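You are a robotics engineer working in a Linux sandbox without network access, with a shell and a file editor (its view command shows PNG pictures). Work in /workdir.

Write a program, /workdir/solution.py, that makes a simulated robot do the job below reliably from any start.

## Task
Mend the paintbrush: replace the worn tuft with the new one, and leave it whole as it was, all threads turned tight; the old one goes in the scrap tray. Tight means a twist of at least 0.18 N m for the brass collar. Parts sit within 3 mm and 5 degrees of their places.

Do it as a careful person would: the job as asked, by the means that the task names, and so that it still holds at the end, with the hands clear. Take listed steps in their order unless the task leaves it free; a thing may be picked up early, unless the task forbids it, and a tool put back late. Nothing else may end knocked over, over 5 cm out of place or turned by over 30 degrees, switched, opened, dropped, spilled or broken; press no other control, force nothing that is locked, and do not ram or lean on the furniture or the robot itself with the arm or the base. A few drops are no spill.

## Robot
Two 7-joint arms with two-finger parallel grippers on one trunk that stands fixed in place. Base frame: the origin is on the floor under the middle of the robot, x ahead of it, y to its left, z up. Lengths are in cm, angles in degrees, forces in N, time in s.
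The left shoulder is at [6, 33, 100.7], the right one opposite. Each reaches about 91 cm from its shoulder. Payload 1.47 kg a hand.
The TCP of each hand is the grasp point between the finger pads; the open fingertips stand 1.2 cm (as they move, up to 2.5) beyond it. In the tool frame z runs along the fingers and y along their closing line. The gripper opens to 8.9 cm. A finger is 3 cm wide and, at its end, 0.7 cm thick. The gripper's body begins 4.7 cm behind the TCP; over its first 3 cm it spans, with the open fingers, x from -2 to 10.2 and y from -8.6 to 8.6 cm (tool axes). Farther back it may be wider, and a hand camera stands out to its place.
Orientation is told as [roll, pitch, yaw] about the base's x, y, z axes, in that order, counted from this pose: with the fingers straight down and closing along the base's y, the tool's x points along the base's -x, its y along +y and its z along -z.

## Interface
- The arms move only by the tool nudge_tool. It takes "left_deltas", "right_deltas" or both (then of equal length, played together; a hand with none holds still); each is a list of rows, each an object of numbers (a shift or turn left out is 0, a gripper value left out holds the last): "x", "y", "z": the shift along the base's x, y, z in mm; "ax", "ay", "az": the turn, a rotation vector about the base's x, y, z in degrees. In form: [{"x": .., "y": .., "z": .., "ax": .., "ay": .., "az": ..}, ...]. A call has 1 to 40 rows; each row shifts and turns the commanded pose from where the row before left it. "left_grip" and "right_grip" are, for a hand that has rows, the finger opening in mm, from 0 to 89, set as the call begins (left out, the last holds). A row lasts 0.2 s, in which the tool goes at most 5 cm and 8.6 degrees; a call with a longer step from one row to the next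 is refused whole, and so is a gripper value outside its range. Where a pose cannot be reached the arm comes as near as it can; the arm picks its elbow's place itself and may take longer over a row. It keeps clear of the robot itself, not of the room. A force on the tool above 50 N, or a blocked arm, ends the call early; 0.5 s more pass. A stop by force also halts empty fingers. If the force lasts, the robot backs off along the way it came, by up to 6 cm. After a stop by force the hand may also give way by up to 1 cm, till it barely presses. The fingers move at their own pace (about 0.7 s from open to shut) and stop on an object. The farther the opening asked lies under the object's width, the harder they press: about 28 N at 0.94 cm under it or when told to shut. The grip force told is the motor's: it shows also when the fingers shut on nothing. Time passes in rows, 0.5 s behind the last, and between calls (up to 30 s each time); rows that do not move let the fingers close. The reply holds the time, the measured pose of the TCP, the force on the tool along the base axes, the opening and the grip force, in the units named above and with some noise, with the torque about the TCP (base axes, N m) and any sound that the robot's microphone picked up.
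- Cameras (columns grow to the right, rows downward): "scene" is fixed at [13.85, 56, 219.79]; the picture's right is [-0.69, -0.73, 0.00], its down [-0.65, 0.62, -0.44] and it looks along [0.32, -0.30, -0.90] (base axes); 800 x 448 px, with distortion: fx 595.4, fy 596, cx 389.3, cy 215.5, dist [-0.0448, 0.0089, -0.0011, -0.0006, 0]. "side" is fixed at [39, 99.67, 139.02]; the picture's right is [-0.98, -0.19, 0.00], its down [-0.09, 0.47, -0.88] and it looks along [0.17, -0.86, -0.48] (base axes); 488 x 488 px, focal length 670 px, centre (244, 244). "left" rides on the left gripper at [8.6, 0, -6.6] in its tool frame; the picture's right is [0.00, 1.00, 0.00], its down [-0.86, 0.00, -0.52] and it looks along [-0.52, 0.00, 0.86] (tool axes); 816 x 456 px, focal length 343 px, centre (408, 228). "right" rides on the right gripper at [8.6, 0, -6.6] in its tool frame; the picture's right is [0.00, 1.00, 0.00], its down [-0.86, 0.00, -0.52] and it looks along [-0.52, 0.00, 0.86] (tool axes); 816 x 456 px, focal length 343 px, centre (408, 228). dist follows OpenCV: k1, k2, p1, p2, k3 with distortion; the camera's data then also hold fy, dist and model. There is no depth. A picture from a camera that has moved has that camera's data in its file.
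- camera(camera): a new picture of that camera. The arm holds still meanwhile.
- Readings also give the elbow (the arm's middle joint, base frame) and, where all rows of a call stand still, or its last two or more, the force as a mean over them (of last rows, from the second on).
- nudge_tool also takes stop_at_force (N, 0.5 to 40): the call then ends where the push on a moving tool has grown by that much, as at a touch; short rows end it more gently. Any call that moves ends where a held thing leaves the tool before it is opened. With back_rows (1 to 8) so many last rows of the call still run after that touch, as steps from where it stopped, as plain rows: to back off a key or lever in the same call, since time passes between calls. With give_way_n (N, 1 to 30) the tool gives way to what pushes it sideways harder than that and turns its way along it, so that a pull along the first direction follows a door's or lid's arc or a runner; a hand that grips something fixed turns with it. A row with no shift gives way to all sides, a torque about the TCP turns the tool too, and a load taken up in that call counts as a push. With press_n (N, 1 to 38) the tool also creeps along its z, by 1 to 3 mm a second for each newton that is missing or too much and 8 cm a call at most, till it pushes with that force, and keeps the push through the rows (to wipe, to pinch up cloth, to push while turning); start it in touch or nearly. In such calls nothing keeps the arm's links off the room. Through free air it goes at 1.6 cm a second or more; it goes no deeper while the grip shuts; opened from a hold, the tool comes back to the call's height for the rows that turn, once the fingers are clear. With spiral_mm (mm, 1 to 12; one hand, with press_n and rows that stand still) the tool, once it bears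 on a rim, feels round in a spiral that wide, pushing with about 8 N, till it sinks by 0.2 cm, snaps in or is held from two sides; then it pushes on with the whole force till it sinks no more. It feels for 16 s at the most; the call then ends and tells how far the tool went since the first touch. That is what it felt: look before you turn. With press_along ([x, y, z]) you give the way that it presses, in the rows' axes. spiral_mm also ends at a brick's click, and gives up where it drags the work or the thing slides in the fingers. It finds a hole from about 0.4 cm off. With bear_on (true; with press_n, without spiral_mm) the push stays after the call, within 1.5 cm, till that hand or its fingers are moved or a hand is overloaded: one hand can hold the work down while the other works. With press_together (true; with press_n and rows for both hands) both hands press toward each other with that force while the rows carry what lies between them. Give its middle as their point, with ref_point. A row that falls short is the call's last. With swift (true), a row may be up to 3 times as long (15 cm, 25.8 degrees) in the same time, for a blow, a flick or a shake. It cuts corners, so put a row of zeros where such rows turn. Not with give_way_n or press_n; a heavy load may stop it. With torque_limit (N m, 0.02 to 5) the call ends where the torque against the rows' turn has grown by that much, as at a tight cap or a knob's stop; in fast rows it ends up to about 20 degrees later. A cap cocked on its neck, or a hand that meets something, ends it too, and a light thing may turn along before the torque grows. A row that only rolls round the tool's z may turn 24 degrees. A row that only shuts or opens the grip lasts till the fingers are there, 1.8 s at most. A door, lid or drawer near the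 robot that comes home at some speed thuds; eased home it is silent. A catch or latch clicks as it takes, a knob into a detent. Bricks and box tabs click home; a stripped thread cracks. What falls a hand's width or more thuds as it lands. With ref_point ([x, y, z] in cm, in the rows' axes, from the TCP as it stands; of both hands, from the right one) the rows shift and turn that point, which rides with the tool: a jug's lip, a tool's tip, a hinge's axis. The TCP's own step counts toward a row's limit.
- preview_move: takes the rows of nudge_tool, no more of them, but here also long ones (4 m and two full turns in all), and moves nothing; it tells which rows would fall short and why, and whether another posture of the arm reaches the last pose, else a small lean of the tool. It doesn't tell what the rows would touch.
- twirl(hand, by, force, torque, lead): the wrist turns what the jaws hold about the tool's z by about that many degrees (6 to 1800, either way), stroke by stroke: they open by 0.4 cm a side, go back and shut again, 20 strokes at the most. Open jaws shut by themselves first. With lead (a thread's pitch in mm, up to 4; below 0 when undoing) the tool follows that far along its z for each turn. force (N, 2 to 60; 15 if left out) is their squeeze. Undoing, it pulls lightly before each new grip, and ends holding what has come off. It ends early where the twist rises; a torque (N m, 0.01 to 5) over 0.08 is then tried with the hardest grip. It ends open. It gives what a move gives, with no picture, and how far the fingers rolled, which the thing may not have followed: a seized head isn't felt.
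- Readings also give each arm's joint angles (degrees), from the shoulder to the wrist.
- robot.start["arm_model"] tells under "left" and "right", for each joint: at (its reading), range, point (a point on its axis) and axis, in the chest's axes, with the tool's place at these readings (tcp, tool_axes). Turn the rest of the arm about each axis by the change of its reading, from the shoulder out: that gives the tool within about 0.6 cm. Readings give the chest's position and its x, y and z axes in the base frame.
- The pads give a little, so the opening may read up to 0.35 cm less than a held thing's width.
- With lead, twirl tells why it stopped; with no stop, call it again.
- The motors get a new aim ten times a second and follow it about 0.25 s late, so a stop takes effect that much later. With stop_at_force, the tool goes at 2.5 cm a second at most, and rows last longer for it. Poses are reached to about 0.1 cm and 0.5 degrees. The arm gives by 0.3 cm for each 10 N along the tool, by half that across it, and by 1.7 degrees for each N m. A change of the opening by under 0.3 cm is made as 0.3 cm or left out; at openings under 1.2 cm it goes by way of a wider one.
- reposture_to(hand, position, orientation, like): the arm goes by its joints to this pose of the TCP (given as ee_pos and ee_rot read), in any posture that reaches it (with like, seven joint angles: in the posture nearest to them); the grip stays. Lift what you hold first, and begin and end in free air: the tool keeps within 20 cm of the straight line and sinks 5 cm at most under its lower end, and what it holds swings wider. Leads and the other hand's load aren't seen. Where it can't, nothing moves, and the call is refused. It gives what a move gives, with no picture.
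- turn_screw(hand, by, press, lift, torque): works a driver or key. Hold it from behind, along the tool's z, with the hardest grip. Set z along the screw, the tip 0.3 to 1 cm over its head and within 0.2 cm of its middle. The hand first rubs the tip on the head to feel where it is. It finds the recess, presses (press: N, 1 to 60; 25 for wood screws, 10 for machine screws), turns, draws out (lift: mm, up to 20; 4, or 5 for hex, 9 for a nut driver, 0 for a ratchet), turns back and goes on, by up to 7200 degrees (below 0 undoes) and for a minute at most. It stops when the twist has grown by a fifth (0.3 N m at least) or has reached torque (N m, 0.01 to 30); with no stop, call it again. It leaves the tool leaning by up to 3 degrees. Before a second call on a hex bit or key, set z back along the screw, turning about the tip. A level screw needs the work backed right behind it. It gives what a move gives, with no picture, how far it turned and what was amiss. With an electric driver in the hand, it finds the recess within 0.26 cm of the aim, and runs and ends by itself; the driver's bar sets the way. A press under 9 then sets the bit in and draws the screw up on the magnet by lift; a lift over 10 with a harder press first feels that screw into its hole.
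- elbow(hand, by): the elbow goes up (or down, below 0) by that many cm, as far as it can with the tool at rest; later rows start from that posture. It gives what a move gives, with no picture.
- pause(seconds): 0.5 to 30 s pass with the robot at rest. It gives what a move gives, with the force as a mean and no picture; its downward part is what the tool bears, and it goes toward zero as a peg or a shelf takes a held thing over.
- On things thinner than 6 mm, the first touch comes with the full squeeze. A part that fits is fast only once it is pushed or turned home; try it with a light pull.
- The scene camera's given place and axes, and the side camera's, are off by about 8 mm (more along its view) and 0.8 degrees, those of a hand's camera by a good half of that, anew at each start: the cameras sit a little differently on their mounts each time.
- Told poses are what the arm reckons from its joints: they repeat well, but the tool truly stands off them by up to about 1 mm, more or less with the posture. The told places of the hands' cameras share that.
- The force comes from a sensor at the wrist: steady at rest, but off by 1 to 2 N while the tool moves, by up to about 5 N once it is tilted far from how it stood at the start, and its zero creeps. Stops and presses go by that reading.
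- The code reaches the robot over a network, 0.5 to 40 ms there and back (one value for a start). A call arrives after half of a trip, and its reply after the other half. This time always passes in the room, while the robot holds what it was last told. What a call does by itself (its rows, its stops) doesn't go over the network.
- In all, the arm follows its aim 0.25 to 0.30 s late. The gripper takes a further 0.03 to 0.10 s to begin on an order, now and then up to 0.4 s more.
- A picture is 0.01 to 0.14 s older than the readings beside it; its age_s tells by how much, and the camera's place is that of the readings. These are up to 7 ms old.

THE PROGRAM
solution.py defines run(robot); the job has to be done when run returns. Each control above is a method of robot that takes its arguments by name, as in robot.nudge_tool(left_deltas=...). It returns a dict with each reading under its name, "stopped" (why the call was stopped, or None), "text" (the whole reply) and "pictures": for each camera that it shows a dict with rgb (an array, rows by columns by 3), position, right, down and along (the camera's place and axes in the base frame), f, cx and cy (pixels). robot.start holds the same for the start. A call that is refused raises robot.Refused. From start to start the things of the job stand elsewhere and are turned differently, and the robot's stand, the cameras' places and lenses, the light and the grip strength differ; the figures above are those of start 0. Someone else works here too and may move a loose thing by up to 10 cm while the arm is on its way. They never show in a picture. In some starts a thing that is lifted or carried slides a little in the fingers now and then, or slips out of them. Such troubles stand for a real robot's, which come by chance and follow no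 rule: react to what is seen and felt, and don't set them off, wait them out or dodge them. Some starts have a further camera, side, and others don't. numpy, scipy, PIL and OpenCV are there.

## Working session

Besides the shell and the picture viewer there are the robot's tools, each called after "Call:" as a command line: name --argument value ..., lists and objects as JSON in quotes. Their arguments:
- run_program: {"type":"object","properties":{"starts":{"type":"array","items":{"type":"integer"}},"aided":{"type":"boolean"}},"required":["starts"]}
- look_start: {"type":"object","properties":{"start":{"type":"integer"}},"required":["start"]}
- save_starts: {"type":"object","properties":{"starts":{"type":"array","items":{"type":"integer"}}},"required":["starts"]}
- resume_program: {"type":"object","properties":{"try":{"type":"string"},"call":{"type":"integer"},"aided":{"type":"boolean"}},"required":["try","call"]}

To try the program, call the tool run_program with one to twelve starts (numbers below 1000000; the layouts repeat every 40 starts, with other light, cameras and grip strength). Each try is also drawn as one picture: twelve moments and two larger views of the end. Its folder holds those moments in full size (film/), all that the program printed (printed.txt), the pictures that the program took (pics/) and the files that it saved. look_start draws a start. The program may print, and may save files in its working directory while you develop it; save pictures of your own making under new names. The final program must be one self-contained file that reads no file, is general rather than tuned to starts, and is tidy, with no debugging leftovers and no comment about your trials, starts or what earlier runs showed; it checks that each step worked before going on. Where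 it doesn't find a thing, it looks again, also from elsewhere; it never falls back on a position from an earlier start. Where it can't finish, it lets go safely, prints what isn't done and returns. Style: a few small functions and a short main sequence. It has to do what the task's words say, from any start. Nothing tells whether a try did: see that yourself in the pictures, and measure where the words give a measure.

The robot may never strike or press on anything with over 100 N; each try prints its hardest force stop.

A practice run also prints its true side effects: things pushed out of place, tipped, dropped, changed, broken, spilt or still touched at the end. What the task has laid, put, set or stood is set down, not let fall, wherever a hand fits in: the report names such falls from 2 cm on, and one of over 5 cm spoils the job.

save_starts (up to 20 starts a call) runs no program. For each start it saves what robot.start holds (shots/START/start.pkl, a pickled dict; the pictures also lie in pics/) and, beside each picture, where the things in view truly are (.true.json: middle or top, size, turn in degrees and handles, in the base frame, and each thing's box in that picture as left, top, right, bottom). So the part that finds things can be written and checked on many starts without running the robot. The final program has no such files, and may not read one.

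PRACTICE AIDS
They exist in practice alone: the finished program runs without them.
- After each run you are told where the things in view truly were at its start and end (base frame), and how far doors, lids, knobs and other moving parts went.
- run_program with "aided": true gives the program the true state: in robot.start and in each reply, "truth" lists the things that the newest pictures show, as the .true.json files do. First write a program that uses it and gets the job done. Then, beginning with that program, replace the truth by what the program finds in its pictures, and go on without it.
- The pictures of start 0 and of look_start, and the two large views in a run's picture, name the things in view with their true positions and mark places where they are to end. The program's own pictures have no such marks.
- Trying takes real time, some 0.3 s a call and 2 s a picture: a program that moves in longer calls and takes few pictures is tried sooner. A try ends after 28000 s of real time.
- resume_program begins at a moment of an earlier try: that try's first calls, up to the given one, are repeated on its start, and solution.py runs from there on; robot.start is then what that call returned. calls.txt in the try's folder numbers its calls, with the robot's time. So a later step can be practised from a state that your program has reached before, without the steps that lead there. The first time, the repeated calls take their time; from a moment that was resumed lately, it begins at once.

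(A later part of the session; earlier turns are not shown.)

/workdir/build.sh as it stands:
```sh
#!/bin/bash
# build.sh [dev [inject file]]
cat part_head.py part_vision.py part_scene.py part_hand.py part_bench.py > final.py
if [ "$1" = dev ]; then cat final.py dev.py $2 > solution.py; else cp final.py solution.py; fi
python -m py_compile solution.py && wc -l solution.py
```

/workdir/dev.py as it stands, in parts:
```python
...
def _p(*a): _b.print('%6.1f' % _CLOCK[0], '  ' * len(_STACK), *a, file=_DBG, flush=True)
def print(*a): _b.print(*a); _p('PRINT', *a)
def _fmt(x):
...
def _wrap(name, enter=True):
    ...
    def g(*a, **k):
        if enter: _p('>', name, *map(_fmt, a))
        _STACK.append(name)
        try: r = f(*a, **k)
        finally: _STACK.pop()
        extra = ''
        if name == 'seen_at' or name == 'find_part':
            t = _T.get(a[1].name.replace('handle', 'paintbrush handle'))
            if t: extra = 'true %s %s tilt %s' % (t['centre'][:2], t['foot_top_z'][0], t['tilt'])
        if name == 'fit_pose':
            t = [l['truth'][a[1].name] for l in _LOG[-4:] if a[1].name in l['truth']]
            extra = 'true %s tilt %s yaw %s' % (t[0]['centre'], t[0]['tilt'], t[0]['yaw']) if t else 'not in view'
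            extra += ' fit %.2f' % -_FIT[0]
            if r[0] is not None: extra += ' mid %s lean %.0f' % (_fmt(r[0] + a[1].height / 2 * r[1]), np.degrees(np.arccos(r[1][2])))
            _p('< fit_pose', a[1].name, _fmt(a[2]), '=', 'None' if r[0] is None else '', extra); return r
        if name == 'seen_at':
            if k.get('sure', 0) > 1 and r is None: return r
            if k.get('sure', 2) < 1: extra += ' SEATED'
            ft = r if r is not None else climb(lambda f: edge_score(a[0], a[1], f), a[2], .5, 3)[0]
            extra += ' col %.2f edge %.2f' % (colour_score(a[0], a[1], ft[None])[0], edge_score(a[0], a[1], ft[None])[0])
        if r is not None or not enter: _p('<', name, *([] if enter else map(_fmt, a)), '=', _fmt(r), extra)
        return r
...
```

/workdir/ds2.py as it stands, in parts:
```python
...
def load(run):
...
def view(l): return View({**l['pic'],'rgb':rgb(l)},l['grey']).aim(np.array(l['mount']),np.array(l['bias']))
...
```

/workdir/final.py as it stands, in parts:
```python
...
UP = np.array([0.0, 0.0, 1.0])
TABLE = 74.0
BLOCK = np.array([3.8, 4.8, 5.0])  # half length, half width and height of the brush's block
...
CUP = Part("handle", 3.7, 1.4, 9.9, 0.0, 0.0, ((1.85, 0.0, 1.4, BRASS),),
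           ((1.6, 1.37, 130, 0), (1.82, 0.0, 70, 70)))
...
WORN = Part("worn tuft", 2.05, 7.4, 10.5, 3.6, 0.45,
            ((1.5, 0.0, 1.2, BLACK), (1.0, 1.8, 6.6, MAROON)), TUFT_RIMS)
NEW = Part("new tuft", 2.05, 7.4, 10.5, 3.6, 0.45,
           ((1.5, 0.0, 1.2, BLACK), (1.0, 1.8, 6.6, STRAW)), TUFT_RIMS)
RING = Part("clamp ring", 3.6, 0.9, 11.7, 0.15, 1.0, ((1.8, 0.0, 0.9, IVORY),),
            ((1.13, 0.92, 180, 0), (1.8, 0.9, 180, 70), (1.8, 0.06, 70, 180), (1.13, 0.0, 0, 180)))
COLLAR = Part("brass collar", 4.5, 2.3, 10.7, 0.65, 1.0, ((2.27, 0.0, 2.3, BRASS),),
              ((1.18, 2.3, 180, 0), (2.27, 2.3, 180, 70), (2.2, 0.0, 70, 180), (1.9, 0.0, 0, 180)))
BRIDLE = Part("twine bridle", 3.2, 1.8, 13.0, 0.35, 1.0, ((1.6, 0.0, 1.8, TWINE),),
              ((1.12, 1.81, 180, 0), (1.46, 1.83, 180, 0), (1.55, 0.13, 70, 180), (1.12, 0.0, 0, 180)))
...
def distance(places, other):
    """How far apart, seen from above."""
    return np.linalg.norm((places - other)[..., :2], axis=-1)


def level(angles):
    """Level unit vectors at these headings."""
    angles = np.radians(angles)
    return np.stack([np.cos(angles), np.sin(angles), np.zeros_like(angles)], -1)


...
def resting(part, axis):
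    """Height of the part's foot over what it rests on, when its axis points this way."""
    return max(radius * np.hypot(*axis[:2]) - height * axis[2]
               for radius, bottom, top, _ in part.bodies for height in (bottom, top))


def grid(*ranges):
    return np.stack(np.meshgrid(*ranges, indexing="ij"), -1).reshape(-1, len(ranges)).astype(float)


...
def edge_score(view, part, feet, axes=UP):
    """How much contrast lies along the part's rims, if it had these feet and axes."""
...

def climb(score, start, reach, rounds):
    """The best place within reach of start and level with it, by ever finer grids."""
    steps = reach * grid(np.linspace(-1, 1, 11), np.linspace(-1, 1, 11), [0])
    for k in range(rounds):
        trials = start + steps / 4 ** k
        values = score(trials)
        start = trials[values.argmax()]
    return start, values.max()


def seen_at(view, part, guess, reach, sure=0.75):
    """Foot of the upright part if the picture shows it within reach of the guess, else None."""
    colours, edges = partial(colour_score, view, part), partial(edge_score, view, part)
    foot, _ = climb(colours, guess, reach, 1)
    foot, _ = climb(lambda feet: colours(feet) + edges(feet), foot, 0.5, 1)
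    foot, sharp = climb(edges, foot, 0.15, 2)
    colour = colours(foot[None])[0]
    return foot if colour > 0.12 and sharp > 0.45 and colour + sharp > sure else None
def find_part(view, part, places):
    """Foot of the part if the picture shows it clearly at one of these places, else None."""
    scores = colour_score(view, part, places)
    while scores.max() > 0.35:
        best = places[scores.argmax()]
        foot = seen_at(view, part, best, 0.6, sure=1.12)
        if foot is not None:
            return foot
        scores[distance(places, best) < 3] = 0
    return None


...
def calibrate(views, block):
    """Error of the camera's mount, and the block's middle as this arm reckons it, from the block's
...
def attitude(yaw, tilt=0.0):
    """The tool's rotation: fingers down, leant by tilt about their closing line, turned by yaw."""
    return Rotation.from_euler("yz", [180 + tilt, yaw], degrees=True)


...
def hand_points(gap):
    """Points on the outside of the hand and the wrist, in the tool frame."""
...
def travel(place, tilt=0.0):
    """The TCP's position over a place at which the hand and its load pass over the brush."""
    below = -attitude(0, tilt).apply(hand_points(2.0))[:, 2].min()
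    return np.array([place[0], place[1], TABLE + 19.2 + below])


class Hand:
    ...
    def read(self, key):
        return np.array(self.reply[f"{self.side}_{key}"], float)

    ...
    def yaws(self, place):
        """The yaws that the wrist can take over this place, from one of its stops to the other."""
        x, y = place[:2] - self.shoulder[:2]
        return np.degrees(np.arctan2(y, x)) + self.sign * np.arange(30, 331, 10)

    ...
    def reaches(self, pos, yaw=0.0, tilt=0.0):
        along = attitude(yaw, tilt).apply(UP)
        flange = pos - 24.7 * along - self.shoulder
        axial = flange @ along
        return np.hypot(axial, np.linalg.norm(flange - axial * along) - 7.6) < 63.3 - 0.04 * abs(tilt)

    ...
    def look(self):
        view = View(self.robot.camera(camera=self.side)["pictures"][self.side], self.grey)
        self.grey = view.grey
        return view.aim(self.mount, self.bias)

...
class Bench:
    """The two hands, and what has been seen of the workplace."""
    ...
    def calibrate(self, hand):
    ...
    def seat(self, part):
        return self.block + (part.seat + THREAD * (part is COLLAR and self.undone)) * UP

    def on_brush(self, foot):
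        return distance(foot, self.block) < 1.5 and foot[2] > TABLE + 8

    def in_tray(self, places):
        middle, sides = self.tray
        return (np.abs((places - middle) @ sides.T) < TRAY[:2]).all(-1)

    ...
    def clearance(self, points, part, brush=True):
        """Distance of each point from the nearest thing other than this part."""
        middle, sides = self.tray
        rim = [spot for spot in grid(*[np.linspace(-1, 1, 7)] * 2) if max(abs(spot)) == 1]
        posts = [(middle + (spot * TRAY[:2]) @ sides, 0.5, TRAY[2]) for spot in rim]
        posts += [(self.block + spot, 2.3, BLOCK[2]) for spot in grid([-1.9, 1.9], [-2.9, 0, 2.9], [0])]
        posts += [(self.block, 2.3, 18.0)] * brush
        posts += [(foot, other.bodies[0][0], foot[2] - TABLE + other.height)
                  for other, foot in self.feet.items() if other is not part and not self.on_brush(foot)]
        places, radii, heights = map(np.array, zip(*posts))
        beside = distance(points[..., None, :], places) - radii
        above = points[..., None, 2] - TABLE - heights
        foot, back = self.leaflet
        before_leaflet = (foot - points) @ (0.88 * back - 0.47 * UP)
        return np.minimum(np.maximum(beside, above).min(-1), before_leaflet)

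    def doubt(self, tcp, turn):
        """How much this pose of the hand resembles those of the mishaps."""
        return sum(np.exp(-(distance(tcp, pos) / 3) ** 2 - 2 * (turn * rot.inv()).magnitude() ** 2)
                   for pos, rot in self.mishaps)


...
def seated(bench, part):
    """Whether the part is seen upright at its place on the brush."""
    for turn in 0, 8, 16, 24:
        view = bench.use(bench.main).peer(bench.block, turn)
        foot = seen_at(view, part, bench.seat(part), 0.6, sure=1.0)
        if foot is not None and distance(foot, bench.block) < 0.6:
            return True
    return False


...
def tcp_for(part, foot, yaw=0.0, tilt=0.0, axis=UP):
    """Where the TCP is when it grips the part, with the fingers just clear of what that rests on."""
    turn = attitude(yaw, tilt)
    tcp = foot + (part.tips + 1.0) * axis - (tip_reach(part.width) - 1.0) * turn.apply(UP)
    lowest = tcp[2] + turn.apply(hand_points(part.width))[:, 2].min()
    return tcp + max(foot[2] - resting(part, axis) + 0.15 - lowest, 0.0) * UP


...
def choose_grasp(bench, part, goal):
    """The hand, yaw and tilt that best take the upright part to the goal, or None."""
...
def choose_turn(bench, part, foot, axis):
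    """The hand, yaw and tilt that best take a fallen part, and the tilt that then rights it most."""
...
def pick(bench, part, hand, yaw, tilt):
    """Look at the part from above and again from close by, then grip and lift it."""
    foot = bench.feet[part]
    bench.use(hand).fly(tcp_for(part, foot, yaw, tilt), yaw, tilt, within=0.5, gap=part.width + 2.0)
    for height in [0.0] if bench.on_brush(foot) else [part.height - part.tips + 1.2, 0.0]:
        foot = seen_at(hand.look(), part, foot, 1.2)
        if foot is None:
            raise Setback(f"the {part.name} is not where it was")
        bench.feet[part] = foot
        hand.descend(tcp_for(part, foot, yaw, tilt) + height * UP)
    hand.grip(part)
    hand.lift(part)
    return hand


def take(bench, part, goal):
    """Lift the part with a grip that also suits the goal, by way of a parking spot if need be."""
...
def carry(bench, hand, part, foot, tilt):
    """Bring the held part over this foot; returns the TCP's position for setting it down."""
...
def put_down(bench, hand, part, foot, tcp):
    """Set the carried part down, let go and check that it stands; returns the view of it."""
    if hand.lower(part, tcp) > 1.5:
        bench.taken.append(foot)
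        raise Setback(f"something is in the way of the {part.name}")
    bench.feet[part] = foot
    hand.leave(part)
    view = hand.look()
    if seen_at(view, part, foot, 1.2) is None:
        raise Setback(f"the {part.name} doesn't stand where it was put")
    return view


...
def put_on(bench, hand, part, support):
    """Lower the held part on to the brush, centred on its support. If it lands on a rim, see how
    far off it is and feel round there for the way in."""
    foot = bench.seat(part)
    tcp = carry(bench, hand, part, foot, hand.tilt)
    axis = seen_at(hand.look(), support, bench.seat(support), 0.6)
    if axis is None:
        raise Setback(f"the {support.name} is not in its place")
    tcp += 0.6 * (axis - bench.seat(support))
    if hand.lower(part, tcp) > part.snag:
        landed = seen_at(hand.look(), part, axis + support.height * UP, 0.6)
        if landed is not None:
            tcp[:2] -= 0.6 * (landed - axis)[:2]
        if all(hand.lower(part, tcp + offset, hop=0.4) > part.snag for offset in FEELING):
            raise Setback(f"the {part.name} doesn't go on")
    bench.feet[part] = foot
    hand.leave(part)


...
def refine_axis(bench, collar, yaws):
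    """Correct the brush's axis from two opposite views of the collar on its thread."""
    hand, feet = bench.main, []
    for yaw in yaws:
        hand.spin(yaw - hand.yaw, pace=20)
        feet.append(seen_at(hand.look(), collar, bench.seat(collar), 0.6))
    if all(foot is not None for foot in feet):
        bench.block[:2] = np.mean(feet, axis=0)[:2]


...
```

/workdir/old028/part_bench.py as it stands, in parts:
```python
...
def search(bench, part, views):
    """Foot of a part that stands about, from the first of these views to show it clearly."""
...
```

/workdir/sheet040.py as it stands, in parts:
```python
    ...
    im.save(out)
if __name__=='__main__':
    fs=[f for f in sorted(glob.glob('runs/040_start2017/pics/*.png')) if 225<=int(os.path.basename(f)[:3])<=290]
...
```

```bash
cd /workdir && cat > ed.py <<'E'
import glob
def edit(a,b,n=1,files=None):
    r=[f for f in (files or glob.glob('part_*.py')) if a in open(f).read()]; assert len(r)==1,(a,r)
    s=open(r[0]).read(); assert s.count(a)==n,(a,s.count(a)); open(r[0],'w').write(s.replace(a,b))
E
python - <<'E'
from ed import edit
edit('''def climb(score, start, reach, rounds):
    """The best place within reach of start and level with it, by ever finer grids."""
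    steps = reach * grid(np.linspace(-1, 1, 11), np.linspace(-1, 1, 11), [0])
    for k in range(rounds):
        trials = start + steps / 4 ** k
        values = score(trials)
        start = trials[values.argmax()]
    return start, values.max()


def seen_at(view, part, guess, reach, sure=0.75):
    """Foot of the upright part if the picture shows it within reach of the guess, else None."""
    colours, edges = partial(colour_score, view, part), partial(edge_score, view, part)
    foot, _ = climb(colours, guess, reach, 1)
    foot, _ = climb(lambda feet: colours(feet) + edges(feet), foot, 0.5, 1)
    foot, sharp = climb(edges, foot, 0.15, 2)
''','''def best_near(score, start, reach, step):
    """The best place within reach of start and level with it, and its score."""
    offsets = np.arange(-reach, reach + step / 2, step)
    trials = start + grid(offsets, offsets, [0])
    values = score(trials)
    return trials[values.argmax()], values.max()


def seen_at(view, part, guess, reach=0.8, sure=0.75):
    """Foot of the upright part if the picture shows it within reach of the guess, else None."""
    colours, edges = partial(colour_score, view, part), partial(edge_score, view, part)
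    foot, _ = best_near(lambda feet: colours(feet) + edges(feet), guess, reach, 0.1)
    foot, sharp = best_near(edges, foot, 0.16, 0.02)
''')
edit('seen_at(view, part, best, 0.6, sure=1.12)','seen_at(view, part, best, 1.1, sure=1.12)')
edit('seen_at(view, part, bench.seat(part), 0.6, sure=1.0)','seen_at(view, part, bench.seat(part), sure=1.0)')
edit('seen_at(hand.look(), part, foot, 1.2)','seen_at(hand.look(), part, foot, 1.4)')
edit('seen_at(view, part, foot, 1.2)','seen_at(view, part, foot, 1.4)')
edit('bench.seat(support), 0.6)','bench.seat(support))')
edit('support.height * UP, 0.6)','support.height * UP)')
edit('bench.seat(collar), 0.6))','bench.seat(collar)))')
edit('''        return sum(np.exp(-(distance(tcp, pos) / 3) ** 2 - 2 * (turn * rot.inv()).magnitude() ** 2)
                   for pos, rot in self.mishaps)''','''        return sum(3 * np.exp(-(distance(tcp, pos) / 3) ** 2 - 3 * (turn * rot.inv()).magnitude())
                   for pos, rot in self.mishaps)''')
edit("climb(lambda f: edge_score(a[0], a[1], f), a[2], .5, 3)[0]","best_near(lambda f: edge_score(a[0], a[1], f), a[2], .5, .05)[0]",files=['dev.py'])
edit("if k.get('sure', 0) > 1 and r is None: return r","if k.get('sure', 0) > 1.1 and r is None: return r",files=['dev.py'])
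edit("if k.get('sure', 2) < 1: extra","if k.get('sure', 2) == 1: extra",files=['dev.py'])
E
./build.sh; grep -n "seen_at\|climb" final.py; cat > findtest.py <<'E'
"""find_part on survey views: old against new."""
import os
os.environ['OMP_NUM_THREADS']='1'
exec(open('/workdir/ds2.py').read())
import importlib.util,re
from multiprocessing import Pool
cv2.setNumThreads(1)
sp=importlib.util.spec_from_file_location('old','old040/final.py'); O=importlib.util.module_from_spec(sp); sp.loader.exec_module(O)
def job(run):
    try: L=load(run)
    except Exception: return []
    txt=open(f'runs/{run}/debug.txt').read()
    m=re.search(r'< calibrate.*= \(\[.*?\] (\[.*?\])\)',txt); lf=re.search(r'find_leaflet.*= \((\[.*?\]) (\[.*?\])\)',txt)
    if not m or not lf: return []
    block=np.array(eval(m[1])); foot,back=np.array(eval(lf[1])),np.array(eval(lf[2]))
    places=block+grid(np.arange(-22,20,.4),np.arange(-36,32,.4),[0]); places=places[(foot-places)@back>1]
    later=[l for l in L if any(l['mount'])][0]
    true=[l['truth']['new tuft']['centre'] for l in L if 'new tuft' in l['truth']][0]
    out=[]
    for l in [l for l in L if l['tag']=='survey' and l['side']==later['side']][1:]:
        l['mount']=later['mount']; v=view(l)
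        out.append((run,l['t'],[None if (r:=f(v,NEW,places)) is None else round(float(np.linalg.norm(r[:2]-true[:2])),2) for f in (O.find_part,find_part)]))
    return out
runs=[os.path.basename(r) for r in sorted(glob.glob('runs/0[23][0-9]_*')) if int(os.path.basename(r)[:3])>=26]
with Pool() as p: R=sum(p.map(job,runs),[])
for k in 0,1:
    e=[r[2][k] for r in R if r[2][k] is not None]; print(len(R),len(e),np.percentile(e,[50,95,100]))
print([r for r in R if (r[2][0] is None)!=(r[2][1] is None) or (r[2][1] or 0)>.6])
E
time python findtest.py
```

```text
1006 solution.py
198:def seen_at(view, part, guess, reach=0.8, sure=0.75):
212:        foot = seen_at(view, part, best, 1.1, sure=1.12)
683:        foot = seen_at(view, part, bench.seat(part), sure=1.0)
755:        foot = seen_at(hand.look(), part, foot, 1.4)
795:    if seen_at(view, part, foot, 1.4) is None:
816:    axis = seen_at(hand.look(), support, bench.seat(support))
821:        landed = seen_at(hand.look(), part, axis + support.height * UP)
926:        feet.append(seen_at(hand.look(), collar, bench.seat(collar)))
246 177 [0.11  0.252 0.36 ]
246 177 [0.11 0.25 0.37]
[]
real	1m34.905s
user	2m44.907s
sys	0m3.989s
```

```bash
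cd /workdir && cat > cover.py <<'E'
import os,sys
os.environ['OMP_NUM_THREADS']='1'
import numpy as np,importlib.util,types,cv2
from multiprocessing import Pool
def mod(p):
    sp=importlib.util.spec_from_file_location('m',p); m=importlib.util.module_from_spec(sp); sp.loader.exec_module(m); return m
M={'old':mod('old040/final.py'),'new':mod('final.py')}
def job(a):
    key,name,bx,by=a; F=M[key]; part=getattr(F,name)
    b=F.Bench(types.SimpleNamespace(start={})); b.block=np.array([bx,by,74.]); b.main=min(b.hands,key=lambda h:F.distance(h.shoulder,b.block))
    b.tray=b.block+[-4.3,14,0],F.level(-63+np.array([0,90])); b.leaflet=b.block+[14,0,0],F.level(0.)
    b.feet={F.RING:b.block+[-9,-9,0],F.COLLAR:b.block+[0,-12,0],F.BRIDLE:b.block+[-11,0,0],F.WORN:b.tray[0]+.4*F.UP,F.NEW:b.seat(F.NEW)}
    for p in {'RING':[],'COLLAR':[F.RING],'BRIDLE':[F.RING,F.COLLAR]}[name]: b.feet[p]=b.seat(p)
    home=b.feet[part]; out=[]
    for d in F.grid(np.arange(-10,10.1,1.25),np.arange(-10,10.1,1.25),[0]):
        if np.linalg.norm(d)>10: continue
        p=home+d; b.feet[part]=p
        gap=b.clearance(p[None]+.3*F.UP,part)[0]-part.width/2
        if gap<.5 or b.in_tray(p) or p[0]<42: continue
        g=F.choose_grasp(b,part,b.seat(part)); out.append((*(p-b.block)[:2],gap,g is not None))
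    return a,np.array(out)
with Pool() as p:
    for a,o in p.imap(job,[(k,n,*xy) for xy in ((60,11),(65,-9)) for n in ('RING','COLLAR','BRIDLE') for k in sys.argv[1:]]):
        bad=o[o[:,3]==0]; print(a,len(o),'none:',len(bad),np.round(bad[:,:3],1).tolist()[:12])
E
time python cover.py old new
```

```text
('old', 'RING', 60, 11) 136 none: 0 []
('new', 'RING', 60, 11) 136 none: 0 []
('old', 'COLLAR', 60, 11) 162 none: 0 []
('new', 'COLLAR', 60, 11) 162 none: 0 []
('old', 'BRIDLE', 60, 11) 129 none: 0 []
('new', 'BRIDLE', 60, 11) 129 none: 0 []
('old', 'RING', 65, -9) 137 none: 0 []
('new', 'RING', 65, -9) 137 none: 0 []
('old', 'COLLAR', 65, -9) 162 none: 0 []
('new', 'COLLAR', 65, -9) 162 none: 1 [[7.5, -5.8, 1.7]]
('old', 'BRIDLE', 65, -9) 148 none: 0 []
('new', 'BRIDLE', 65, -9) 148 none: 0 []
real	7m33.740s
user	14m8.348s
sys	0m0.203s
```

```bash
cd /workdir && cat > inj8.py <<'E'

# shuffle the parked parts through tight spots before the ring goes back
_persist = persist
def _tight(bench, part, rng):
    for _ in range(3000):
        spot = bench.block + np.array([rng.uniform(-12, 9), rng.uniform(-12, 12), 0])
        gap = bench.clearance(spot[None] + .3 * UP, part)[0] - part.width / 2
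        if 0.6 < gap < 1.8 and not bench.in_tray(spot) and distance(spot, bench.block) < 10 and choose_grasp(bench, part, spot):
            _p('INJECT', part.name, _fmt(spot - bench.block), '%.1f' % gap); return spot
def _shift(bench, part, spot):
    hand = take(bench, part, spot)
    put_down(bench, hand, part, spot, carry(bench, hand, part, spot, hand.tilt))
def persist(bench, step, part, *a):
    if part is RING and step.__name__ == 'install':
        rng = np.random.default_rng(int(abs(bench.block[0]) * 1e4) % 10000)
        for p in (RING, COLLAR, BRIDLE) * 3:
            _persist(bench, _shift, p, _tight(bench, p, rng))
    return _persist(bench, step, part, *a)
E
./build.sh dev inj8.py
```

```text
1110 solution.py
```

Call:
run_program --starts '[2049,2026,2033,2039,2047,2040]' --aided true

```text
start 2049: the program ran to its end; ended at 1084 s after 612 calls; force stops 0; side effects: none; picture: runs/049_start2049/film.png
truly, at the start (base frame, cm): new tuft middle [67.5, 13.0, 77.7], turned 5.0 degrees; twine bridle middle [60.0, 11.0, 87.9], turned -90.0 degrees; brass collar middle [60.0, 11.0, 85.8], turned -90.0 degrees; worn tuft middle [60.0, 11.0, 88.2], turned -90.0 degrees; scrap tray top [55.7, 23.7, 74.4], turned -63.0 degrees; scrap tray middle [55.7, 23.7, 75.3], turned -63.0 degrees; paintbrush handle middle [60.0, 11.0, 79.9], turned -90.0 degrees; madder red t-shirt middle [48.2, 60.4, 76.6], its own corners (two of the hem, then the upper outer ends) [[50.0, 59.7, 74.1], [46.6, 65.5, 74.1], [44.4, 69.1, 74.5], [54.8, 53.1, 74.1]], the middle of its top edge [48.1, 71.9, 74.1], 24% lying open; brush stock middle [51.1, -33.0, 75.1], turned -90.0 degrees; short cane middle [68.7, -22.8, 77.8], turned -90.0 degrees
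truly, at the end (base frame, cm): new tuft middle [60.0, 11.0, 88.2], turned -151.0 degrees; twine bridle middle [59.9, 11.0, 87.9], turned 30.0 degrees; brass collar middle [60.0, 11.0, 85.8], turned 175.0 degrees; worn tuft middle [55.5, 24.4, 78.1], turned -77.0 degrees; scrap tray top [55.7, 23.7, 74.4], turned -63.0 degrees; madder red t-shirt middle [48.2, 60.4, 76.6], its own corners (two of the hem, then the upper outer ends) [[50.0, 59.7, 74.1], [46.6, 65.5, 74.1], [44.4, 69.1, 74.5], [54.8, 53.1, 74.1]], the middle of its top edge [48.1, 71.9, 74.1], 24% lying open; brush stock middle [51.1, -33.0, 75.1], turned -90.0 degrees; locking peg middle [64.1, -35.1, 76.5], turned -90.0 degrees; short cane middle [68.7, -39.2, 77.8], turned -90.0 degrees; brush yoke middle [52.0, -68.0, 74.5], turned -87.0 degrees; short cane middle [68.7, -35.1, 77.8], turned -90.0 degrees; short cane middle [68.7, -31.0, 77.8], turned -90.0 degrees; locking peg middle [64.1, -26.9, 76.5], turned -90.0 degrees; short cane middle [68.7, -26.9, 77.8], turned -90.0 degrees; scrap tray middle [55.7, 23.7, 75.3], turned -63.0 degrees; rake brush leaflet middle [84.4, -50.0, 87.3], turned -90.0 degrees
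Trying again: the twine bridle is not where it was.
Trying again: the right hand was stopped in row 2 (right hand): the force on the tool changed by as much as was asked; the commanded pose now lies on the row's line, as far along as the tool got.
Trying again: the right hand was stopped in row 2 (right hand): the force on the tool changed by as much as was asked; the commanded pose now lies on the row's line, as far along as the tool got.
The brush is mended.

start 2026: the program ran to its end; ended at 998 s after 614 calls; force stops 0; side effects: none; picture: runs/049_start2026/film.png
truly, at the start (base frame, cm): new tuft middle [50.9, -8.1, 77.7], turned 85.0 degrees; twine bridle middle [65.0, -9.0, 87.9], turned -90.0 degrees; brass collar middle [65.0, -9.0, 85.8], turned -90.0 degrees; worn tuft middle [65.0, -9.0, 88.2], turned -90.0 degrees; scrap tray top [56.5, 6.4, 74.4], turned -76.0 degrees; scrap tray middle [56.5, 6.4, 75.3], turned -76.0 degrees
truly, at the end (base frame, cm): new tuft middle [65.0, -9.0, 88.2], turned 63.0 degrees; clamp ring middle [65.1, -9.1, 86.1], turned -127.0 degrees; twine bridle middle [64.9, -9.0, 87.9], turned 97.0 degrees; brass collar middle [65.0, -9.0, 85.8], turned -88.0 degrees; worn tuft middle [56.2, 6.7, 78.1], turned -67.0 degrees; scrap tray top [56.5, 6.4, 74.4], turned -76.0 degrees; madder red t-shirt middle [53.2, 40.4, 76.6], its own corners (two of the hem, then the upper outer ends) [[55.0, 39.6, 74.1], [51.6, 45.5, 74.1], [49.4, 49.1, 74.5], [59.8, 33.1, 74.1]], the middle of its top edge [53.2, 51.9, 74.1], 24% lying open; brush stock middle [56.1, -53.0, 75.1], turned -90.0 degrees; locking peg middle [69.1, -46.9, 76.5], turned -90.0 degrees; locking peg middle [69.1, -55.1,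 76.5], turned -90.0 degrees; short cane middle [73.7, -51.0, 77.8], turned -90.0 degrees; short cane middle [73.7, -46.9, 77.8], turned -90.0 degrees; short cane middle [73.7, -55.1, 77.8], turned -90.0 degrees; short cane middle [73.7, -42.8, 77.8], turned -90.0 degrees; short cane middle [73.7, -59.2, 77.8], turned -90.0 degrees
Trying again: the twine bridle is not where it was.
The brush is mended.

start 2033: the program ran to its end; ended at 1196 s after 663 calls; force stops 0; side effects: none; picture: runs/049_start2033/film.png
truly, at the start (base frame, cm): new tuft middle [53.7, -17.0, 77.7], turned -63.0 degrees; twine bridle middle [60.0, -4.0, 87.9], turned -90.0 degrees; brass collar middle [60.0, -4.0, 85.8], turned -90.0 degrees; worn tuft middle [60.0, -4.0, 88.2], turned -90.0 degrees; scrap tray top [51.8, 9.2, 74.4], turned -54.0 degrees; paintbrush handle middle [60.0, -4.0, 79.9], turned -90.0 degrees; scrap tray middle [51.8, 9.2, 75.3], turned -54.0 degrees; locking peg middle [64.1, -41.9, 76.5], turned -90.0 degrees; short cane middle [68.7, -37.8, 77.8], turned -90.0 degrees
truly, at the end (base frame, cm): new tuft middle [60.0, -4.0, 88.2], turned -52.0 degrees; clamp ring middle [59.9, -4.0, 86.1], turned 109.0 degrees; twine bridle middle [60.1, -4.0, 87.9], turned 164.0 degrees; brass collar middle [60.0, -4.0, 85.8], turned -61.0 degrees; worn tuft middle [51.6, 9.6, 78.1], turned -67.0 degrees; scrap tray top [51.8, 9.2, 74.4], turned -54.0 degrees; madder red t-shirt middle [48.2, 45.4, 76.6], its own corners (two of the hem, then the upper outer ends) [[50.0, 44.7, 74.1], [46.6, 50.5, 74.1], [44.4, 54.1, 74.5], [54.8, 38.1, 74.1]], the middle of its top edge [48.2, 56.9, 74.1], 24% lying open; brush stock middle [51.1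, -48.0, 75.1], turned -90.0 degrees; locking peg middle [64.1, -50.1, 76.5], turned -90.0 degrees; locking peg middle [64.1, -41.9, 76.5], turned -90.0 degrees; short cane middle [68.7, -50.1, 77.8], turned -90.0 degrees; short cane middle [68.7, -46.0, 77.8], turned -90.0 degrees; short cane middle [68.7, -54.2, 77.8], turned -90.0 degrees; short cane middle [68.7, -41.9, 77.8], turned -90.0 degrees; short cane middle [68.7, -37.8, 77.8], turned -90.0 degrees; rake brush leaflet middle [84.4, -65.0, 87.3], turned -90.0 degrees
Trying again: something is in the way of the brass collar.
Trying again: something is in the way of the brass collar.
Trying again: the right hand was stopped in row 17 (right hand): the held thing left the tool; the commanded pose is now the measured one.
The brush is mended.

start 2039: the program ran to its end; ended at 386 s after 213 calls; force stops 0; side effects: none; picture: runs/049_start2039/film.png
truly, at the start (base frame, cm): new tuft middle [69.0, -6.9, 77.7], turned 72.0 degrees; twine bridle middle [65.0, 1.0, 87.9], turned -90.0 degrees; brass collar middle [65.0, 1.0, 85.8], turned -90.0 degrees; worn tuft middle [65.0, 1.0, 88.2], turned -90.0 degrees; scrap tray top [62.9, 17.3, 74.4], turned -104.0 degrees
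truly, at the end (base frame, cm): new tuft middle [72.8, 1.1, 75.2], turned -44.0 degrees; twine bridle middle [53.9, 1.0, 74.9], turned -95.0 degrees; brass collar middle [56.1, -7.9, 75.1], turned 66.0 degrees; worn tuft middle [62.8, 17.9, 78.1], turned -76.0 degrees; scrap tray top [62.9, 17.3, 74.4], turned -104.0 degrees; madder red t-shirt middle [53.2, 50.4, 76.6], its own corners (two of the hem, then the upper outer ends) [[55.0, 49.6, 74.1], [51.6, 55.5, 74.1], [49.4, 59.1, 74.5], [59.8, 43.1, 74.1]], the middle of its top edge [53.2, 61.9, 74.1], 24% lying open; brush stock middle [56.1, -43.0, 75.1], turned -90.0 degrees; locking peg middle [69.1, -45.1, 76.5], turned -90.0 degrees; locking peg middle [69.1, -36.9, 76.5], turned -90.0 degrees; short cane middle [73.7, -49.2, 77.8], turned -90.0 degrees; short cane middle [73.7, -45.1, 77.8], turned -90.0 degrees; short cane middle [73.7, -41.0, 77.8], turned -90.0 degrees; short cane middle [73.7, -36.9, 77.8], turned -90.0 degrees; short cane middle [73.7, -32.8, 77.8], turned -90.0 degrees; brush yoke middle [57.0, -78.0, 74.5], turned -87.0 degrees; rake brush leaflet middle [89.4, -60.0, 87.3], turned -90.0 degrees
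Trying again: the new tuft slipped out.
Trying again: the new tuft slipped out.
Stopped: the fallen new tuft cannot be gripped. Not done: set in the new tuft; put back the clamp ring; screw the brass collar tight; put back the twine bridle.

start 2047: the program ran to its end; ended at 1111 s after 583 calls; force stops 0; side effects: none; picture: runs/049_start2047/film.png
truly, at the start (base frame, cm): new tuft middle [60.5, 10.1, 77.7], turned -170.0 degrees; twine bridle middle [60.0, 1.0, 87.9], turned -90.0 degrees; brass collar middle [60.0, 1.0, 85.8], turned -90.0 degrees; worn tuft middle [60.0, 1.0, 88.2], turned -90.0 degrees; scrap tray top [57.8, -13.2, 74.4], turned -160.0 degrees; scrap tray middle [57.8, -13.2, 75.3], turned -160.0 degrees; paintbrush handle middle [60.0, 1.0, 79.9], turned -90.0 degrees; locking peg middle [64.1, -36.9, 76.5], turned -90.0 degrees; brush stock middle [51.1, -43.0, 75.1], turned -90.0 degrees; short cane middle [68.7, -32.8, 77.8], turned -90.0 degrees; short cane middle [68.7, -36.9, 77.8], turned -90.0 degrees
truly, at the end (base frame, cm): new tuft middle [60.0, 1.0, 88.2], turned -68.0 degrees; clamp ring middle [66.3, -5.1, 74.4], turned -177.0 degrees; twine bridle middle [51.5, 3.2, 74.9], turned -5.0 degrees; brass collar middle [52.0, -0.8, 75.1], turned -18.0 degrees; worn tuft middle [57.5, -13.8, 78.1], turned -141.0 degrees; scrap tray top [57.8, -13.2, 74.4], turned -160.0 degrees; madder red t-shirt middle [48.2, 50.4, 76.6], its own corners (two of the hem, then the upper outer ends) [[50.0, 49.7, 74.1], [46.6, 55.5, 74.1], [44.4, 59.1, 74.5], [54.8, 43.1, 74.1]], the middle of its top edge [48.1, 61.9, 74.1], 24% lying open; brush stock middle [51.1, -43.0, 75.1], turned -90.0 degrees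; locking peg middle [64.1, -45.1, 76.5], turned -90.0 degrees; short cane middle [68.7, -49.2, 77.8], turned -90.0 degrees; short cane middle [68.7, -45.1, 77.8], turned -90.0 degrees; locking peg middle [64.1, -36.9, 76.5], turned -90.0 degrees; short cane middle [68.7, -41.0, 77.8], turned -90.0 degrees; short cane middle [68.7, -36.9, 77.8], turned -90.0 degrees; short cane middle [68.7, -32.8, 77.8], turned -90.0 degrees; brush yoke middle [52.0, -78.0, 74.5], turned -87.0 degrees
Trying again: something is in the way of the brass collar.
Trying again: something is in the way of the brass collar.
Trying again: something is in the way of the brass collar.
Trying again: something is in the way of the brass collar.
Trying again: something is in the way of the brass collar.
Trying again: something is in the way of the brass collar.
Trying again: something is in the way of the brass collar.
Trying again: something is in the way of the brass collar.
Trying again: something is in the way of the brass collar.
Trying again: something is in the way of the brass collar.
Stopped: the brass collar could not be handled. Not done: put back the clamp ring; screw the brass collar tight; put back the twine bridle.

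start 2040: the program ran to its end; ended at 1080 s after 613 calls; force stops 0; side effects: none; picture: runs/049_start2040/film.png
truly, at the start (base frame, cm): new tuft middle [66.9, 18.0, 77.7], turned -177.0 degrees; twine bridle middle [65.0, 6.0, 87.9], turned -90.0 degrees; brass collar middle [65.0, 6.0, 85.8], turned -90.0 degrees; worn tuft middle [65.0, 6.0, 88.2], turned -90.0 degrees; scrap tray top [56.0, 24.0, 74.4], turned -59.0 degrees; scrap tray middle [56.0, 24.0, 75.3], turned -59.0 degrees; paintbrush handle middle [65.0, 6.0, 79.9], turned -90.0 degrees
truly, at the end (base frame, cm): new tuft middle [65.0, 6.0, 88.2], turned 150.0 degrees; twine bridle middle [65.0, 5.9, 87.9], turned -82.0 degrees; brass collar middle [65.0, 6.0, 85.8], turned 75.0 degrees; worn tuft middle [55.8, 24.4, 78.1], turned -76.0 degrees; scrap tray top [56.0, 24.0, 74.4], turned -59.0 degrees; madder red t-shirt middle [53.2, 55.4, 76.6], its own corners (two of the hem, then the upper outer ends) [[55.0, 54.7, 74.1], [51.6, 60.5, 74.1], [49.4, 64.1, 74.5], [59.8, 48.1, 74.1]], the middle of its top edge [53.1, 66.9, 74.1], 24% lying open; brush stock middle [56.1, -38.0, 75.1], turned -90.0 degrees; locking peg middle [69.1, -40.1, 76.5], turned -90.0 degrees; short cane middle [73.7, -44.2, 77.8], turned -90.0 degrees; short cane middle [73.7, -40.1, 77.8], turned -90.0 degrees; locking peg middle [69.1, -31.9, 76.5], turned -90.0 degrees; brush yoke middle [57.0, -73.0, 74.5], turned -87.0 degrees; short cane middle [73.7, -36.0, 77.8], turned -90.0 degrees; scrap tray middle [56.0, 24.0, 75.3], turned -59.0 degrees; short cane middle [73.7, -31.9, 77.8], turned -90.0 degrees; short cane middle [73.7, -27.8, 77.8], turned -90.0 degrees
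Trying again: the left hand was stopped in row 2 (left hand): the force on the tool changed by as much as was asked; the commanded pose now lies on the row's line, as far along as the tool got.
Trying again: the left hand was stopped in row 7 (left hand): the force on the tool changed by as much as was asked; the commanded pose now lies on the row's line, as far along as the tool got.
Trying again: something is in the way of the twine bridle.
The brush is mended.
```

```bash
cd /workdir && for s in 2049 2033 2047 2040; do echo == $s; awk '/INJECT/{inj=$0} /> pick/{pk=$0} /> put_down/{pd=$0} /< lower/{lw=$0} /PRINT Trying/{print inj; if ($0 ~ /in the way/) {print pk; print pd; print lw} else print pk; print substr($0,1,70)}' runs/049_start$s/debug.txt | sed 's/  */ /g' | awk '!seen[$0]++' | head -22; done; grep -E "PRINT|fit_pose|> pick|turn|lower" runs/049_start2039/debug.txt | tail -9 | sed 's/  */ /g' | cut -c1-170
```

```text
== 2049
 472.0 INJECT twine bridle [-7.3, -3.2, 0.0] 1.5
 472.0 > pick twine bridle left 69.86 -12
 489.1 PRINT Trying again: the twine bridle is not where it was.
 690.0 INJECT twine bridle [-1.91, -8.46, 0.0] 1.7
 690.0 > pick twine bridle right -18.88 -12
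 713.7 PRINT Trying again: the right hand was stopped in row 2 (right
 748.8 > pick twine bridle right -208.34 12
 772.7 PRINT Trying again: the right hand was stopped in row 2 (right
== 2033
 457.0 INJECT brass collar [-6.16, -5.86, 0.0] 0.6
 457.0 > pick brass collar left 113.93 0
 489.3 > put_down left brass collar [53.91, -9.98, 74.0] [53.91, -9.98, 76.98]
 497.0 < lower brass collar [53.91, -9.98, 76.98] 4.94
 497.0 PRINT Trying again: something is in the way of the brass colla
 519.3 > pick brass collar right 2.86 0
 552.4 > put_down right brass collar [53.91, -9.98, 74.0] [53.91, -9.98, 76.98]
 561.7 < lower brass collar [53.91, -9.98, 76.98] 5.23
 561.7 PRINT Trying again: something is in the way of the brass colla
 804.0 INJECT twine bridle [7.08, -4.43, 0.0] 1.5
 804.0 > pick twine bridle right -20.10 0
 827.0 PRINT Trying again: the right hand was stopped in row 17 (righ
== 2047
 486.7 INJECT brass collar [-7.13, -3.75, 0.0] 0.7
 486.7 > pick brass collar left 207.58 0
 521.5 > put_down left brass collar [52.83, -2.66, 74.0] [52.83, -2.66, 76.98]
 529.6 < lower brass collar [52.83, -2.66, 76.98] 4.27
 529.6 PRINT Trying again: something is in the way of the brass colla
 552.0 > pick brass collar left 236.45 -24
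 586.3 > put_down left brass collar [52.83, -2.66, 74.0] [52.5, -3.09, 76.87]
 596.4 < lower brass collar [52.5, -3.09, 76.87] 3.71
 596.4 PRINT Trying again: something is in the way of the brass colla
 622.8 > pick brass collar left 246.45 -12
 649.6 > put_down left brass collar [52.83, -2.66, 74.0] [52.66, -2.88, 76.95]
 659.7 < lower brass collar [52.66, -2.88, 76.95] 3.99
 659.7 PRINT Trying again: something is in the way of the brass colla
 687.0 > pick brass collar left 76.45 0
 712.2 > put_down left brass collar [52.83, -2.66, 74.0] [52.83, -2.66, 76.98]
 721.9 < lower brass collar [52.83, -2.66, 76.98] 4.29
 721.9 PRINT Trying again: something is in the way of the brass colla
 744.9 > pick brass collar left 236.45 -24
 774.7 > put_down left brass collar [52.83, -2.66, 74.0] [52.5, -3.09, 76.87]
 784.8 < lower brass collar [52.5, -3.09, 76.87] 3.68
 784.8 PRINT Trying again: something is in the way of the brass colla
 811.0 > pick brass collar left 76.45 0
== 2040
 497.2 INJECT twine bridle [-1.61, 7.51, 0.0] 0.7
 497.2 > pick twine bridle left 19.35 -12
 514.4 PRINT Trying again: the left hand was stopped in row 2 (left h
 543.2 > pick twine bridle left 49.24 -12
 561.1 PRINT Trying again: the left hand was stopped in row 7 (left h
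 725.4 INJECT twine bridle [-2.45, -7.54, 0.0] 0.8
 725.4 > pick twine bridle left 281.26 -12
 764.4 > put_down left twine bridle [62.56, -1.52, 74.0] [62.41, -1.78, 76.82]
 773.4 < lower twine bridle [62.41, -1.78, 76.82] 4.29
 773.4 PRINT Trying again: something is in the way of the twine bridl
 223.6 > pick new tuft right -257.50 -12
 260.1 PRINT Trying again: the new tuft slipped out.
 308.4 < fit_pose new tuft [73.39, -3.35, 74.0] = true [73.7, -3.8, 75.2] tilt 96 yaw 140.0 fit 1.30 mid [73.65, -3.68, 75.39] lean 94
 308.4 > turn_up new tuft [70.64, -5.81, 75.59] [0.81, 0.58, -0.08]
 308.4 < choose_turn new tuft [70.64, -5.81, 75.59] [0.81, 0.58, -0.08] = (right -147.19 20 50.00) 
 336.0 PRINT Trying again: the new tuft slipped out.
 379.1 < fit_pose new tuft [72.19, 1.05, 74.0] = true [72.8, 1.1, 75.2] tilt 96 yaw -44.0 fit 1.06 mid [72.84, 1.13, 75.28] lean 93
 379.1 > turn_up new tuft [69.66, -0.74, 75.57] [0.86, 0.51, -0.06]
 379.1 PRINT Stopped: the fallen new tuft cannot be gripped. Not done: set in the new tuft; put back the clamp ring; screw the brass collar tight; put back the twine brid
```

```bash
cd /workdir && mkdir -p old049 && cp part_*.py final.py old049/ && grep -h find_leaflet runs/049*/debug.txt | cut -c1-90; python - <<'E'
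from ed import edit
edit('''        posts += [(self.block + spot, 2.3, BLOCK[2]) for spot in grid([-1.9, 1.9], [-2.9, 0, 2.9], [0])]
        posts += [(self.block, 2.3, 18.0)] * brush
        posts += [(foot, other.bodies[0][0], foot[2] - TABLE + other.height)
                  for other, foot in self.feet.items() if other is not part and not self.on_brush(foot)]
''','''        posts += [(foot, other.bodies[0][0], foot[2] - TABLE + other.height)
                  for other, foot in self.feet.items()
                  if other is not part and (brush or not self.on_brush(foot))]
''')
edit('''        foot, back = self.leaflet
        before_leaflet = (foot - points) @ (0.88 * back - 0.47 * UP)
        return np.minimum(np.maximum(beside, above).min(-1), before_leaflet)
''','''        from_block = np.linalg.norm(np.maximum(np.abs(points - self.block) - BLOCK, 0), axis=-1)
        foot, back = self.leaflet
        before_leaflet = (foot - points) @ (0.88 * back - 0.47 * UP)
        return np.min([np.maximum(beside, above).min(-1), from_block, before_leaflet], axis=0)
''')
edit('for part in (WORN, RING, COLLAR, BRIDLE)}','for part in (CUP, WORN, RING, COLLAR, BRIDLE)}')
edit('for x in (-1.3, 1.3) for y, z in finger]','for x in (-1.5, 0, 1.5)\n               for y, z in finger]')
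edit('''            points = tcp + attitude(yaw, tilt).apply(hand_points(part.width + 2.0))
''','''            points = tcp + attitude(yaw, tilt).apply(shut_and_open)
''')
edit('''    for turn, yaw in enumerate(hand.yaws(foot)):
        tcp = tcp_for(part, foot, yaw, tilt, axis)
''','''    shut_and_open = np.concatenate([hand_points(part.width), hand_points(part.width + 2.0)])
    for turn, yaw in enumerate(hand.yaws(foot)):
        tcp = tcp_for(part, foot, yaw, tilt, axis)
''')
E
./build.sh; cat > cover2.py <<'E'
"""Share of fallen poses that can be gripped."""
import os,sys,re,glob
os.environ['OMP_NUM_THREADS']='1'
import numpy as np,importlib.util,types,pickle
from multiprocessing import Pool
def mod(p):
    sp=importlib.util.spec_from_file_location('m',p); m=importlib.util.module_from_spec(sp); sp.loader.exec_module(m); return m
M=[mod(p) for p in sys.argv[2:]]
LAY=[]
for f in sorted(glob.glob('runs/03[89]*/debug.txt')+glob.glob('runs/049*/debug.txt')):
    t=open(f).read()
    try: LAY.append([eval(re.search(p,t)[1].replace('] [','],[')) for p in (r'< calibrate.*= \(\[.*?\] (\[.*?\])\)',r'find_leaflet.*= (\(.*\))',r'find_tray.*= \((\[.*?\]) ',r'find_tray.*= \(\[.*?\] (\[\[.*\]\])',r'find_part.*= (\[.*?\])')])
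    except Exception as e: pass
def bench(F,lay,name):
    b=F.Bench(types.SimpleNamespace(start={})); b.block=np.array(lay[0]); b.main=min(b.hands,key=lambda h:F.distance(h.shoulder,b.block))
    b.leaflet=tuple(map(np.array,lay[1])); b.tray=np.array(lay[2]),np.array(lay[3]); side=-np.sign(b.tray[0][1]-b.block[1])
    b.feet={F.RING:b.block+[-9,9*side,0],F.COLLAR:b.block+[-16,6*side,0],F.BRIDLE:b.block+[-11,0,0],F.WORN:b.tray[0]+.4*F.UP,F.NEW:np.array(lay[4])}
    if 'self.block, 2.3, 18' not in open(F.__file__).read(): b.feet[F.CUP]=b.seat(F.CUP)
    for p in {'NEW':[],'RING':[F.NEW],'COLLAR':[F.NEW,F.RING],'BRIDLE':[F.NEW,F.RING,F.COLLAR]}[name]: b.feet[p]=b.seat(p)
    return b
def job(a):
    name,k=a; rng=np.random.default_rng(k); lay=LAY[k%len(LAY)]; F=M[-1]; b=bench(F,lay,name); part=getattr(F,name)
    while True:
        mid=b.feet[part]+rng.uniform()*(b.block-b.feet[part])+[*rng.normal(0,5,2),0]; axis=F.level(rng.uniform(0,360))
        foot=mid-part.height/2*axis+F.resting(part,axis)*F.UP
        if b.clearance(foot+np.linspace(0,part.height,4)[:,None]*axis,part).min()>part.bodies[0][0] and not b.in_tray(mid) and mid[0]>42: break
    out=[]
    for F in M:
        try: F.choose_turn(bench(F,lay,name),getattr(F,name),foot,axis); out.append(1)
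        except (F.Failure,F.Setback): out.append(0)
    return out,np.round([*(mid-b.block)[:2],b.block[0]]).astype(int).tolist()
if __name__=='__main__':
    with Pool() as p:
        for name in 'NEW','COLLAR','BRIDLE':
            R=p.map(job,[(name,k) for k in range(int(sys.argv[1]))]); print(name,len(LAY),np.mean([r[0] for r in R],0),[r[1] for r in R if not r[0][-1]][:14])
E
time python cover2.py 150 old049/final.py final.py
```

```text
  15.9    < find_leaflet (   ) [64.94, -9.14, 74.0] = ([76.69, -8.94, 74.0] [1.0, 0.02, 0.
  16.8    < find_leaflet (   ) [60.06, -4.11, 74.0] = ([71.56, -4.11, 74.0] [1.0, 0.0, 0.0
  16.1    < find_leaflet (   ) [64.97, 1.01, 74.0] = ([77.96, 0.78, 74.0] [1.0, -0.02, 0.0
  17.0    < find_leaflet (   ) [64.99, 5.97, 74.0] = ([78.71, 5.01, 74.0] [1.0, -0.07, 0.0
  16.8    < find_leaflet (   ) [59.94, 1.13, 74.0] = ([73.69, 0.89, 74.0] [1.0, -0.02, 0.0
  15.2    < find_leaflet (   ) [59.98, 10.96, 74.0] = ([74.22, 10.46, 74.0] [1.0, -0.03, 0
1008 solution.py
NEW 20 [0.74       0.76666667] [[-5, 7, 60], [1, -9, 60], [0, 9, 65], [9, 3, 65], [-6, -1, 60], [-8, 2, 60], [-4, 7, 65], [9, -8, 65], [9, 2, 65], [8, 0, 60], [4, 6, 60], [-7, -2, 60], [9, -5, 60], [2, -7, 65]]
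COLLAR 20 [0.92 0.9 ] [[-7, 1, 60], [-7, -1, 65], [-1, -9, 60], [-6, -2, 60], [-10, -5, 60], [-14, -4, 60], [-7, -4, 60], [-6, -6, 60], [-11, -4, 60], [-7, -3, 60], [-7, 2, 60], [-12, -4, 60], [-7, 3, 60], [3, -9, 60]]
BRIDLE 20 [0.77333333 0.78      ] [[-4, -7, 60], [-9, -1, 60], [1, -7, 60], [-6, 3, 65], [-2, 7, 60], [5, -9, 60], [-6, 3, 60], [-7, 5, 60], [-8, 4, 60], [-8, 1, 60], [-8, 0, 60], [-7, -1, 60], [-6, -1, 60], [0, -8, 60]]
real	1m12.071s
user	2m20.785s
sys	0m0.208s
```

```bash
cd /workdir && cp final.py v_exact.py && python - <<'E'
from ed import edit
edit('''    """Merit and yaw of the grips across the part's axis that are in reach and have room."""''',
     '''    """Merit and yaw of the grips about across the part's axis that are in reach and have room."""''')
edit('''        tcp = tcp_for(part, foot, yaw, tilt, axis)
        if (abs(axis @ level(yaw + 90)) < 0.1 and hand.reaches(tcp, yaw, tilt)
                and hand.reaches(travel(tcp, tilt), yaw, tilt)):
            points = tcp + attitude(yaw, tilt).apply(shut_and_open)
            room = bench.clearance(points, part, brush=not bench.on_brush(foot)).min()
            if room > 0.1:
                yield min(room, 2.0) - 0.02 * turn - bench.doubt(tcp, attitude(yaw, tilt)), yaw
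''','''        tcp, skew = tcp_for(part, foot, yaw, tilt, axis), abs(axis @ level(yaw + 90))
        if skew < 0.45 and hand.reaches(tcp, yaw, tilt) and hand.reaches(travel(tcp, tilt), yaw, tilt):
            points = tcp + attitude(yaw, tilt).apply(shut_and_open)
            room = bench.clearance(points, part, brush=not bench.on_brush(foot)).min()
            if room > 0.1:
                yield min(room, 2.0) - 0.02 * turn - 5 * skew - bench.doubt(tcp, attitude(yaw, tilt)), yaw
''')
E
./build.sh; time python cover2.py 150 v_exact.py final.py
```

```text
1007 solution.py
NEW 20 [0.76666667 0.84      ] [[-5, 7, 60], [0, 9, 65], [9, 3, 65], [-6, -1, 60], [-8, 2, 60], [-4, 7, 65], [9, 2, 65], [8, 0, 60], [4, 6, 60], [-7, -2, 60], [2, -7, 65], [-15, -2, 60], [9, 0, 65], [4, 7, 60]]
COLLAR 20 [0.9  0.94] [[-7, 1, 60], [-7, -1, 65], [-1, -9, 60], [-6, -2, 60], [-7, -4, 60], [-7, -3, 60], [-7, 2, 60], [-7, 3, 60], [3, -9, 60]]
BRIDLE 20 [0.78 0.86] [[-4, -7, 60], [1, -7, 60], [-6, 3, 65], [-2, 7, 60], [-6, 3, 60], [-7, -1, 60], [-6, -1, 60], [0, -8, 60], [-6, 2, 65], [-6, 0, 65], [-7, 2, 60], [7, 5, 65], [8, 1, 60], [-6, 7, 60]]
real	1m26.884s
user	2m47.102s
sys	0m0.181s
```

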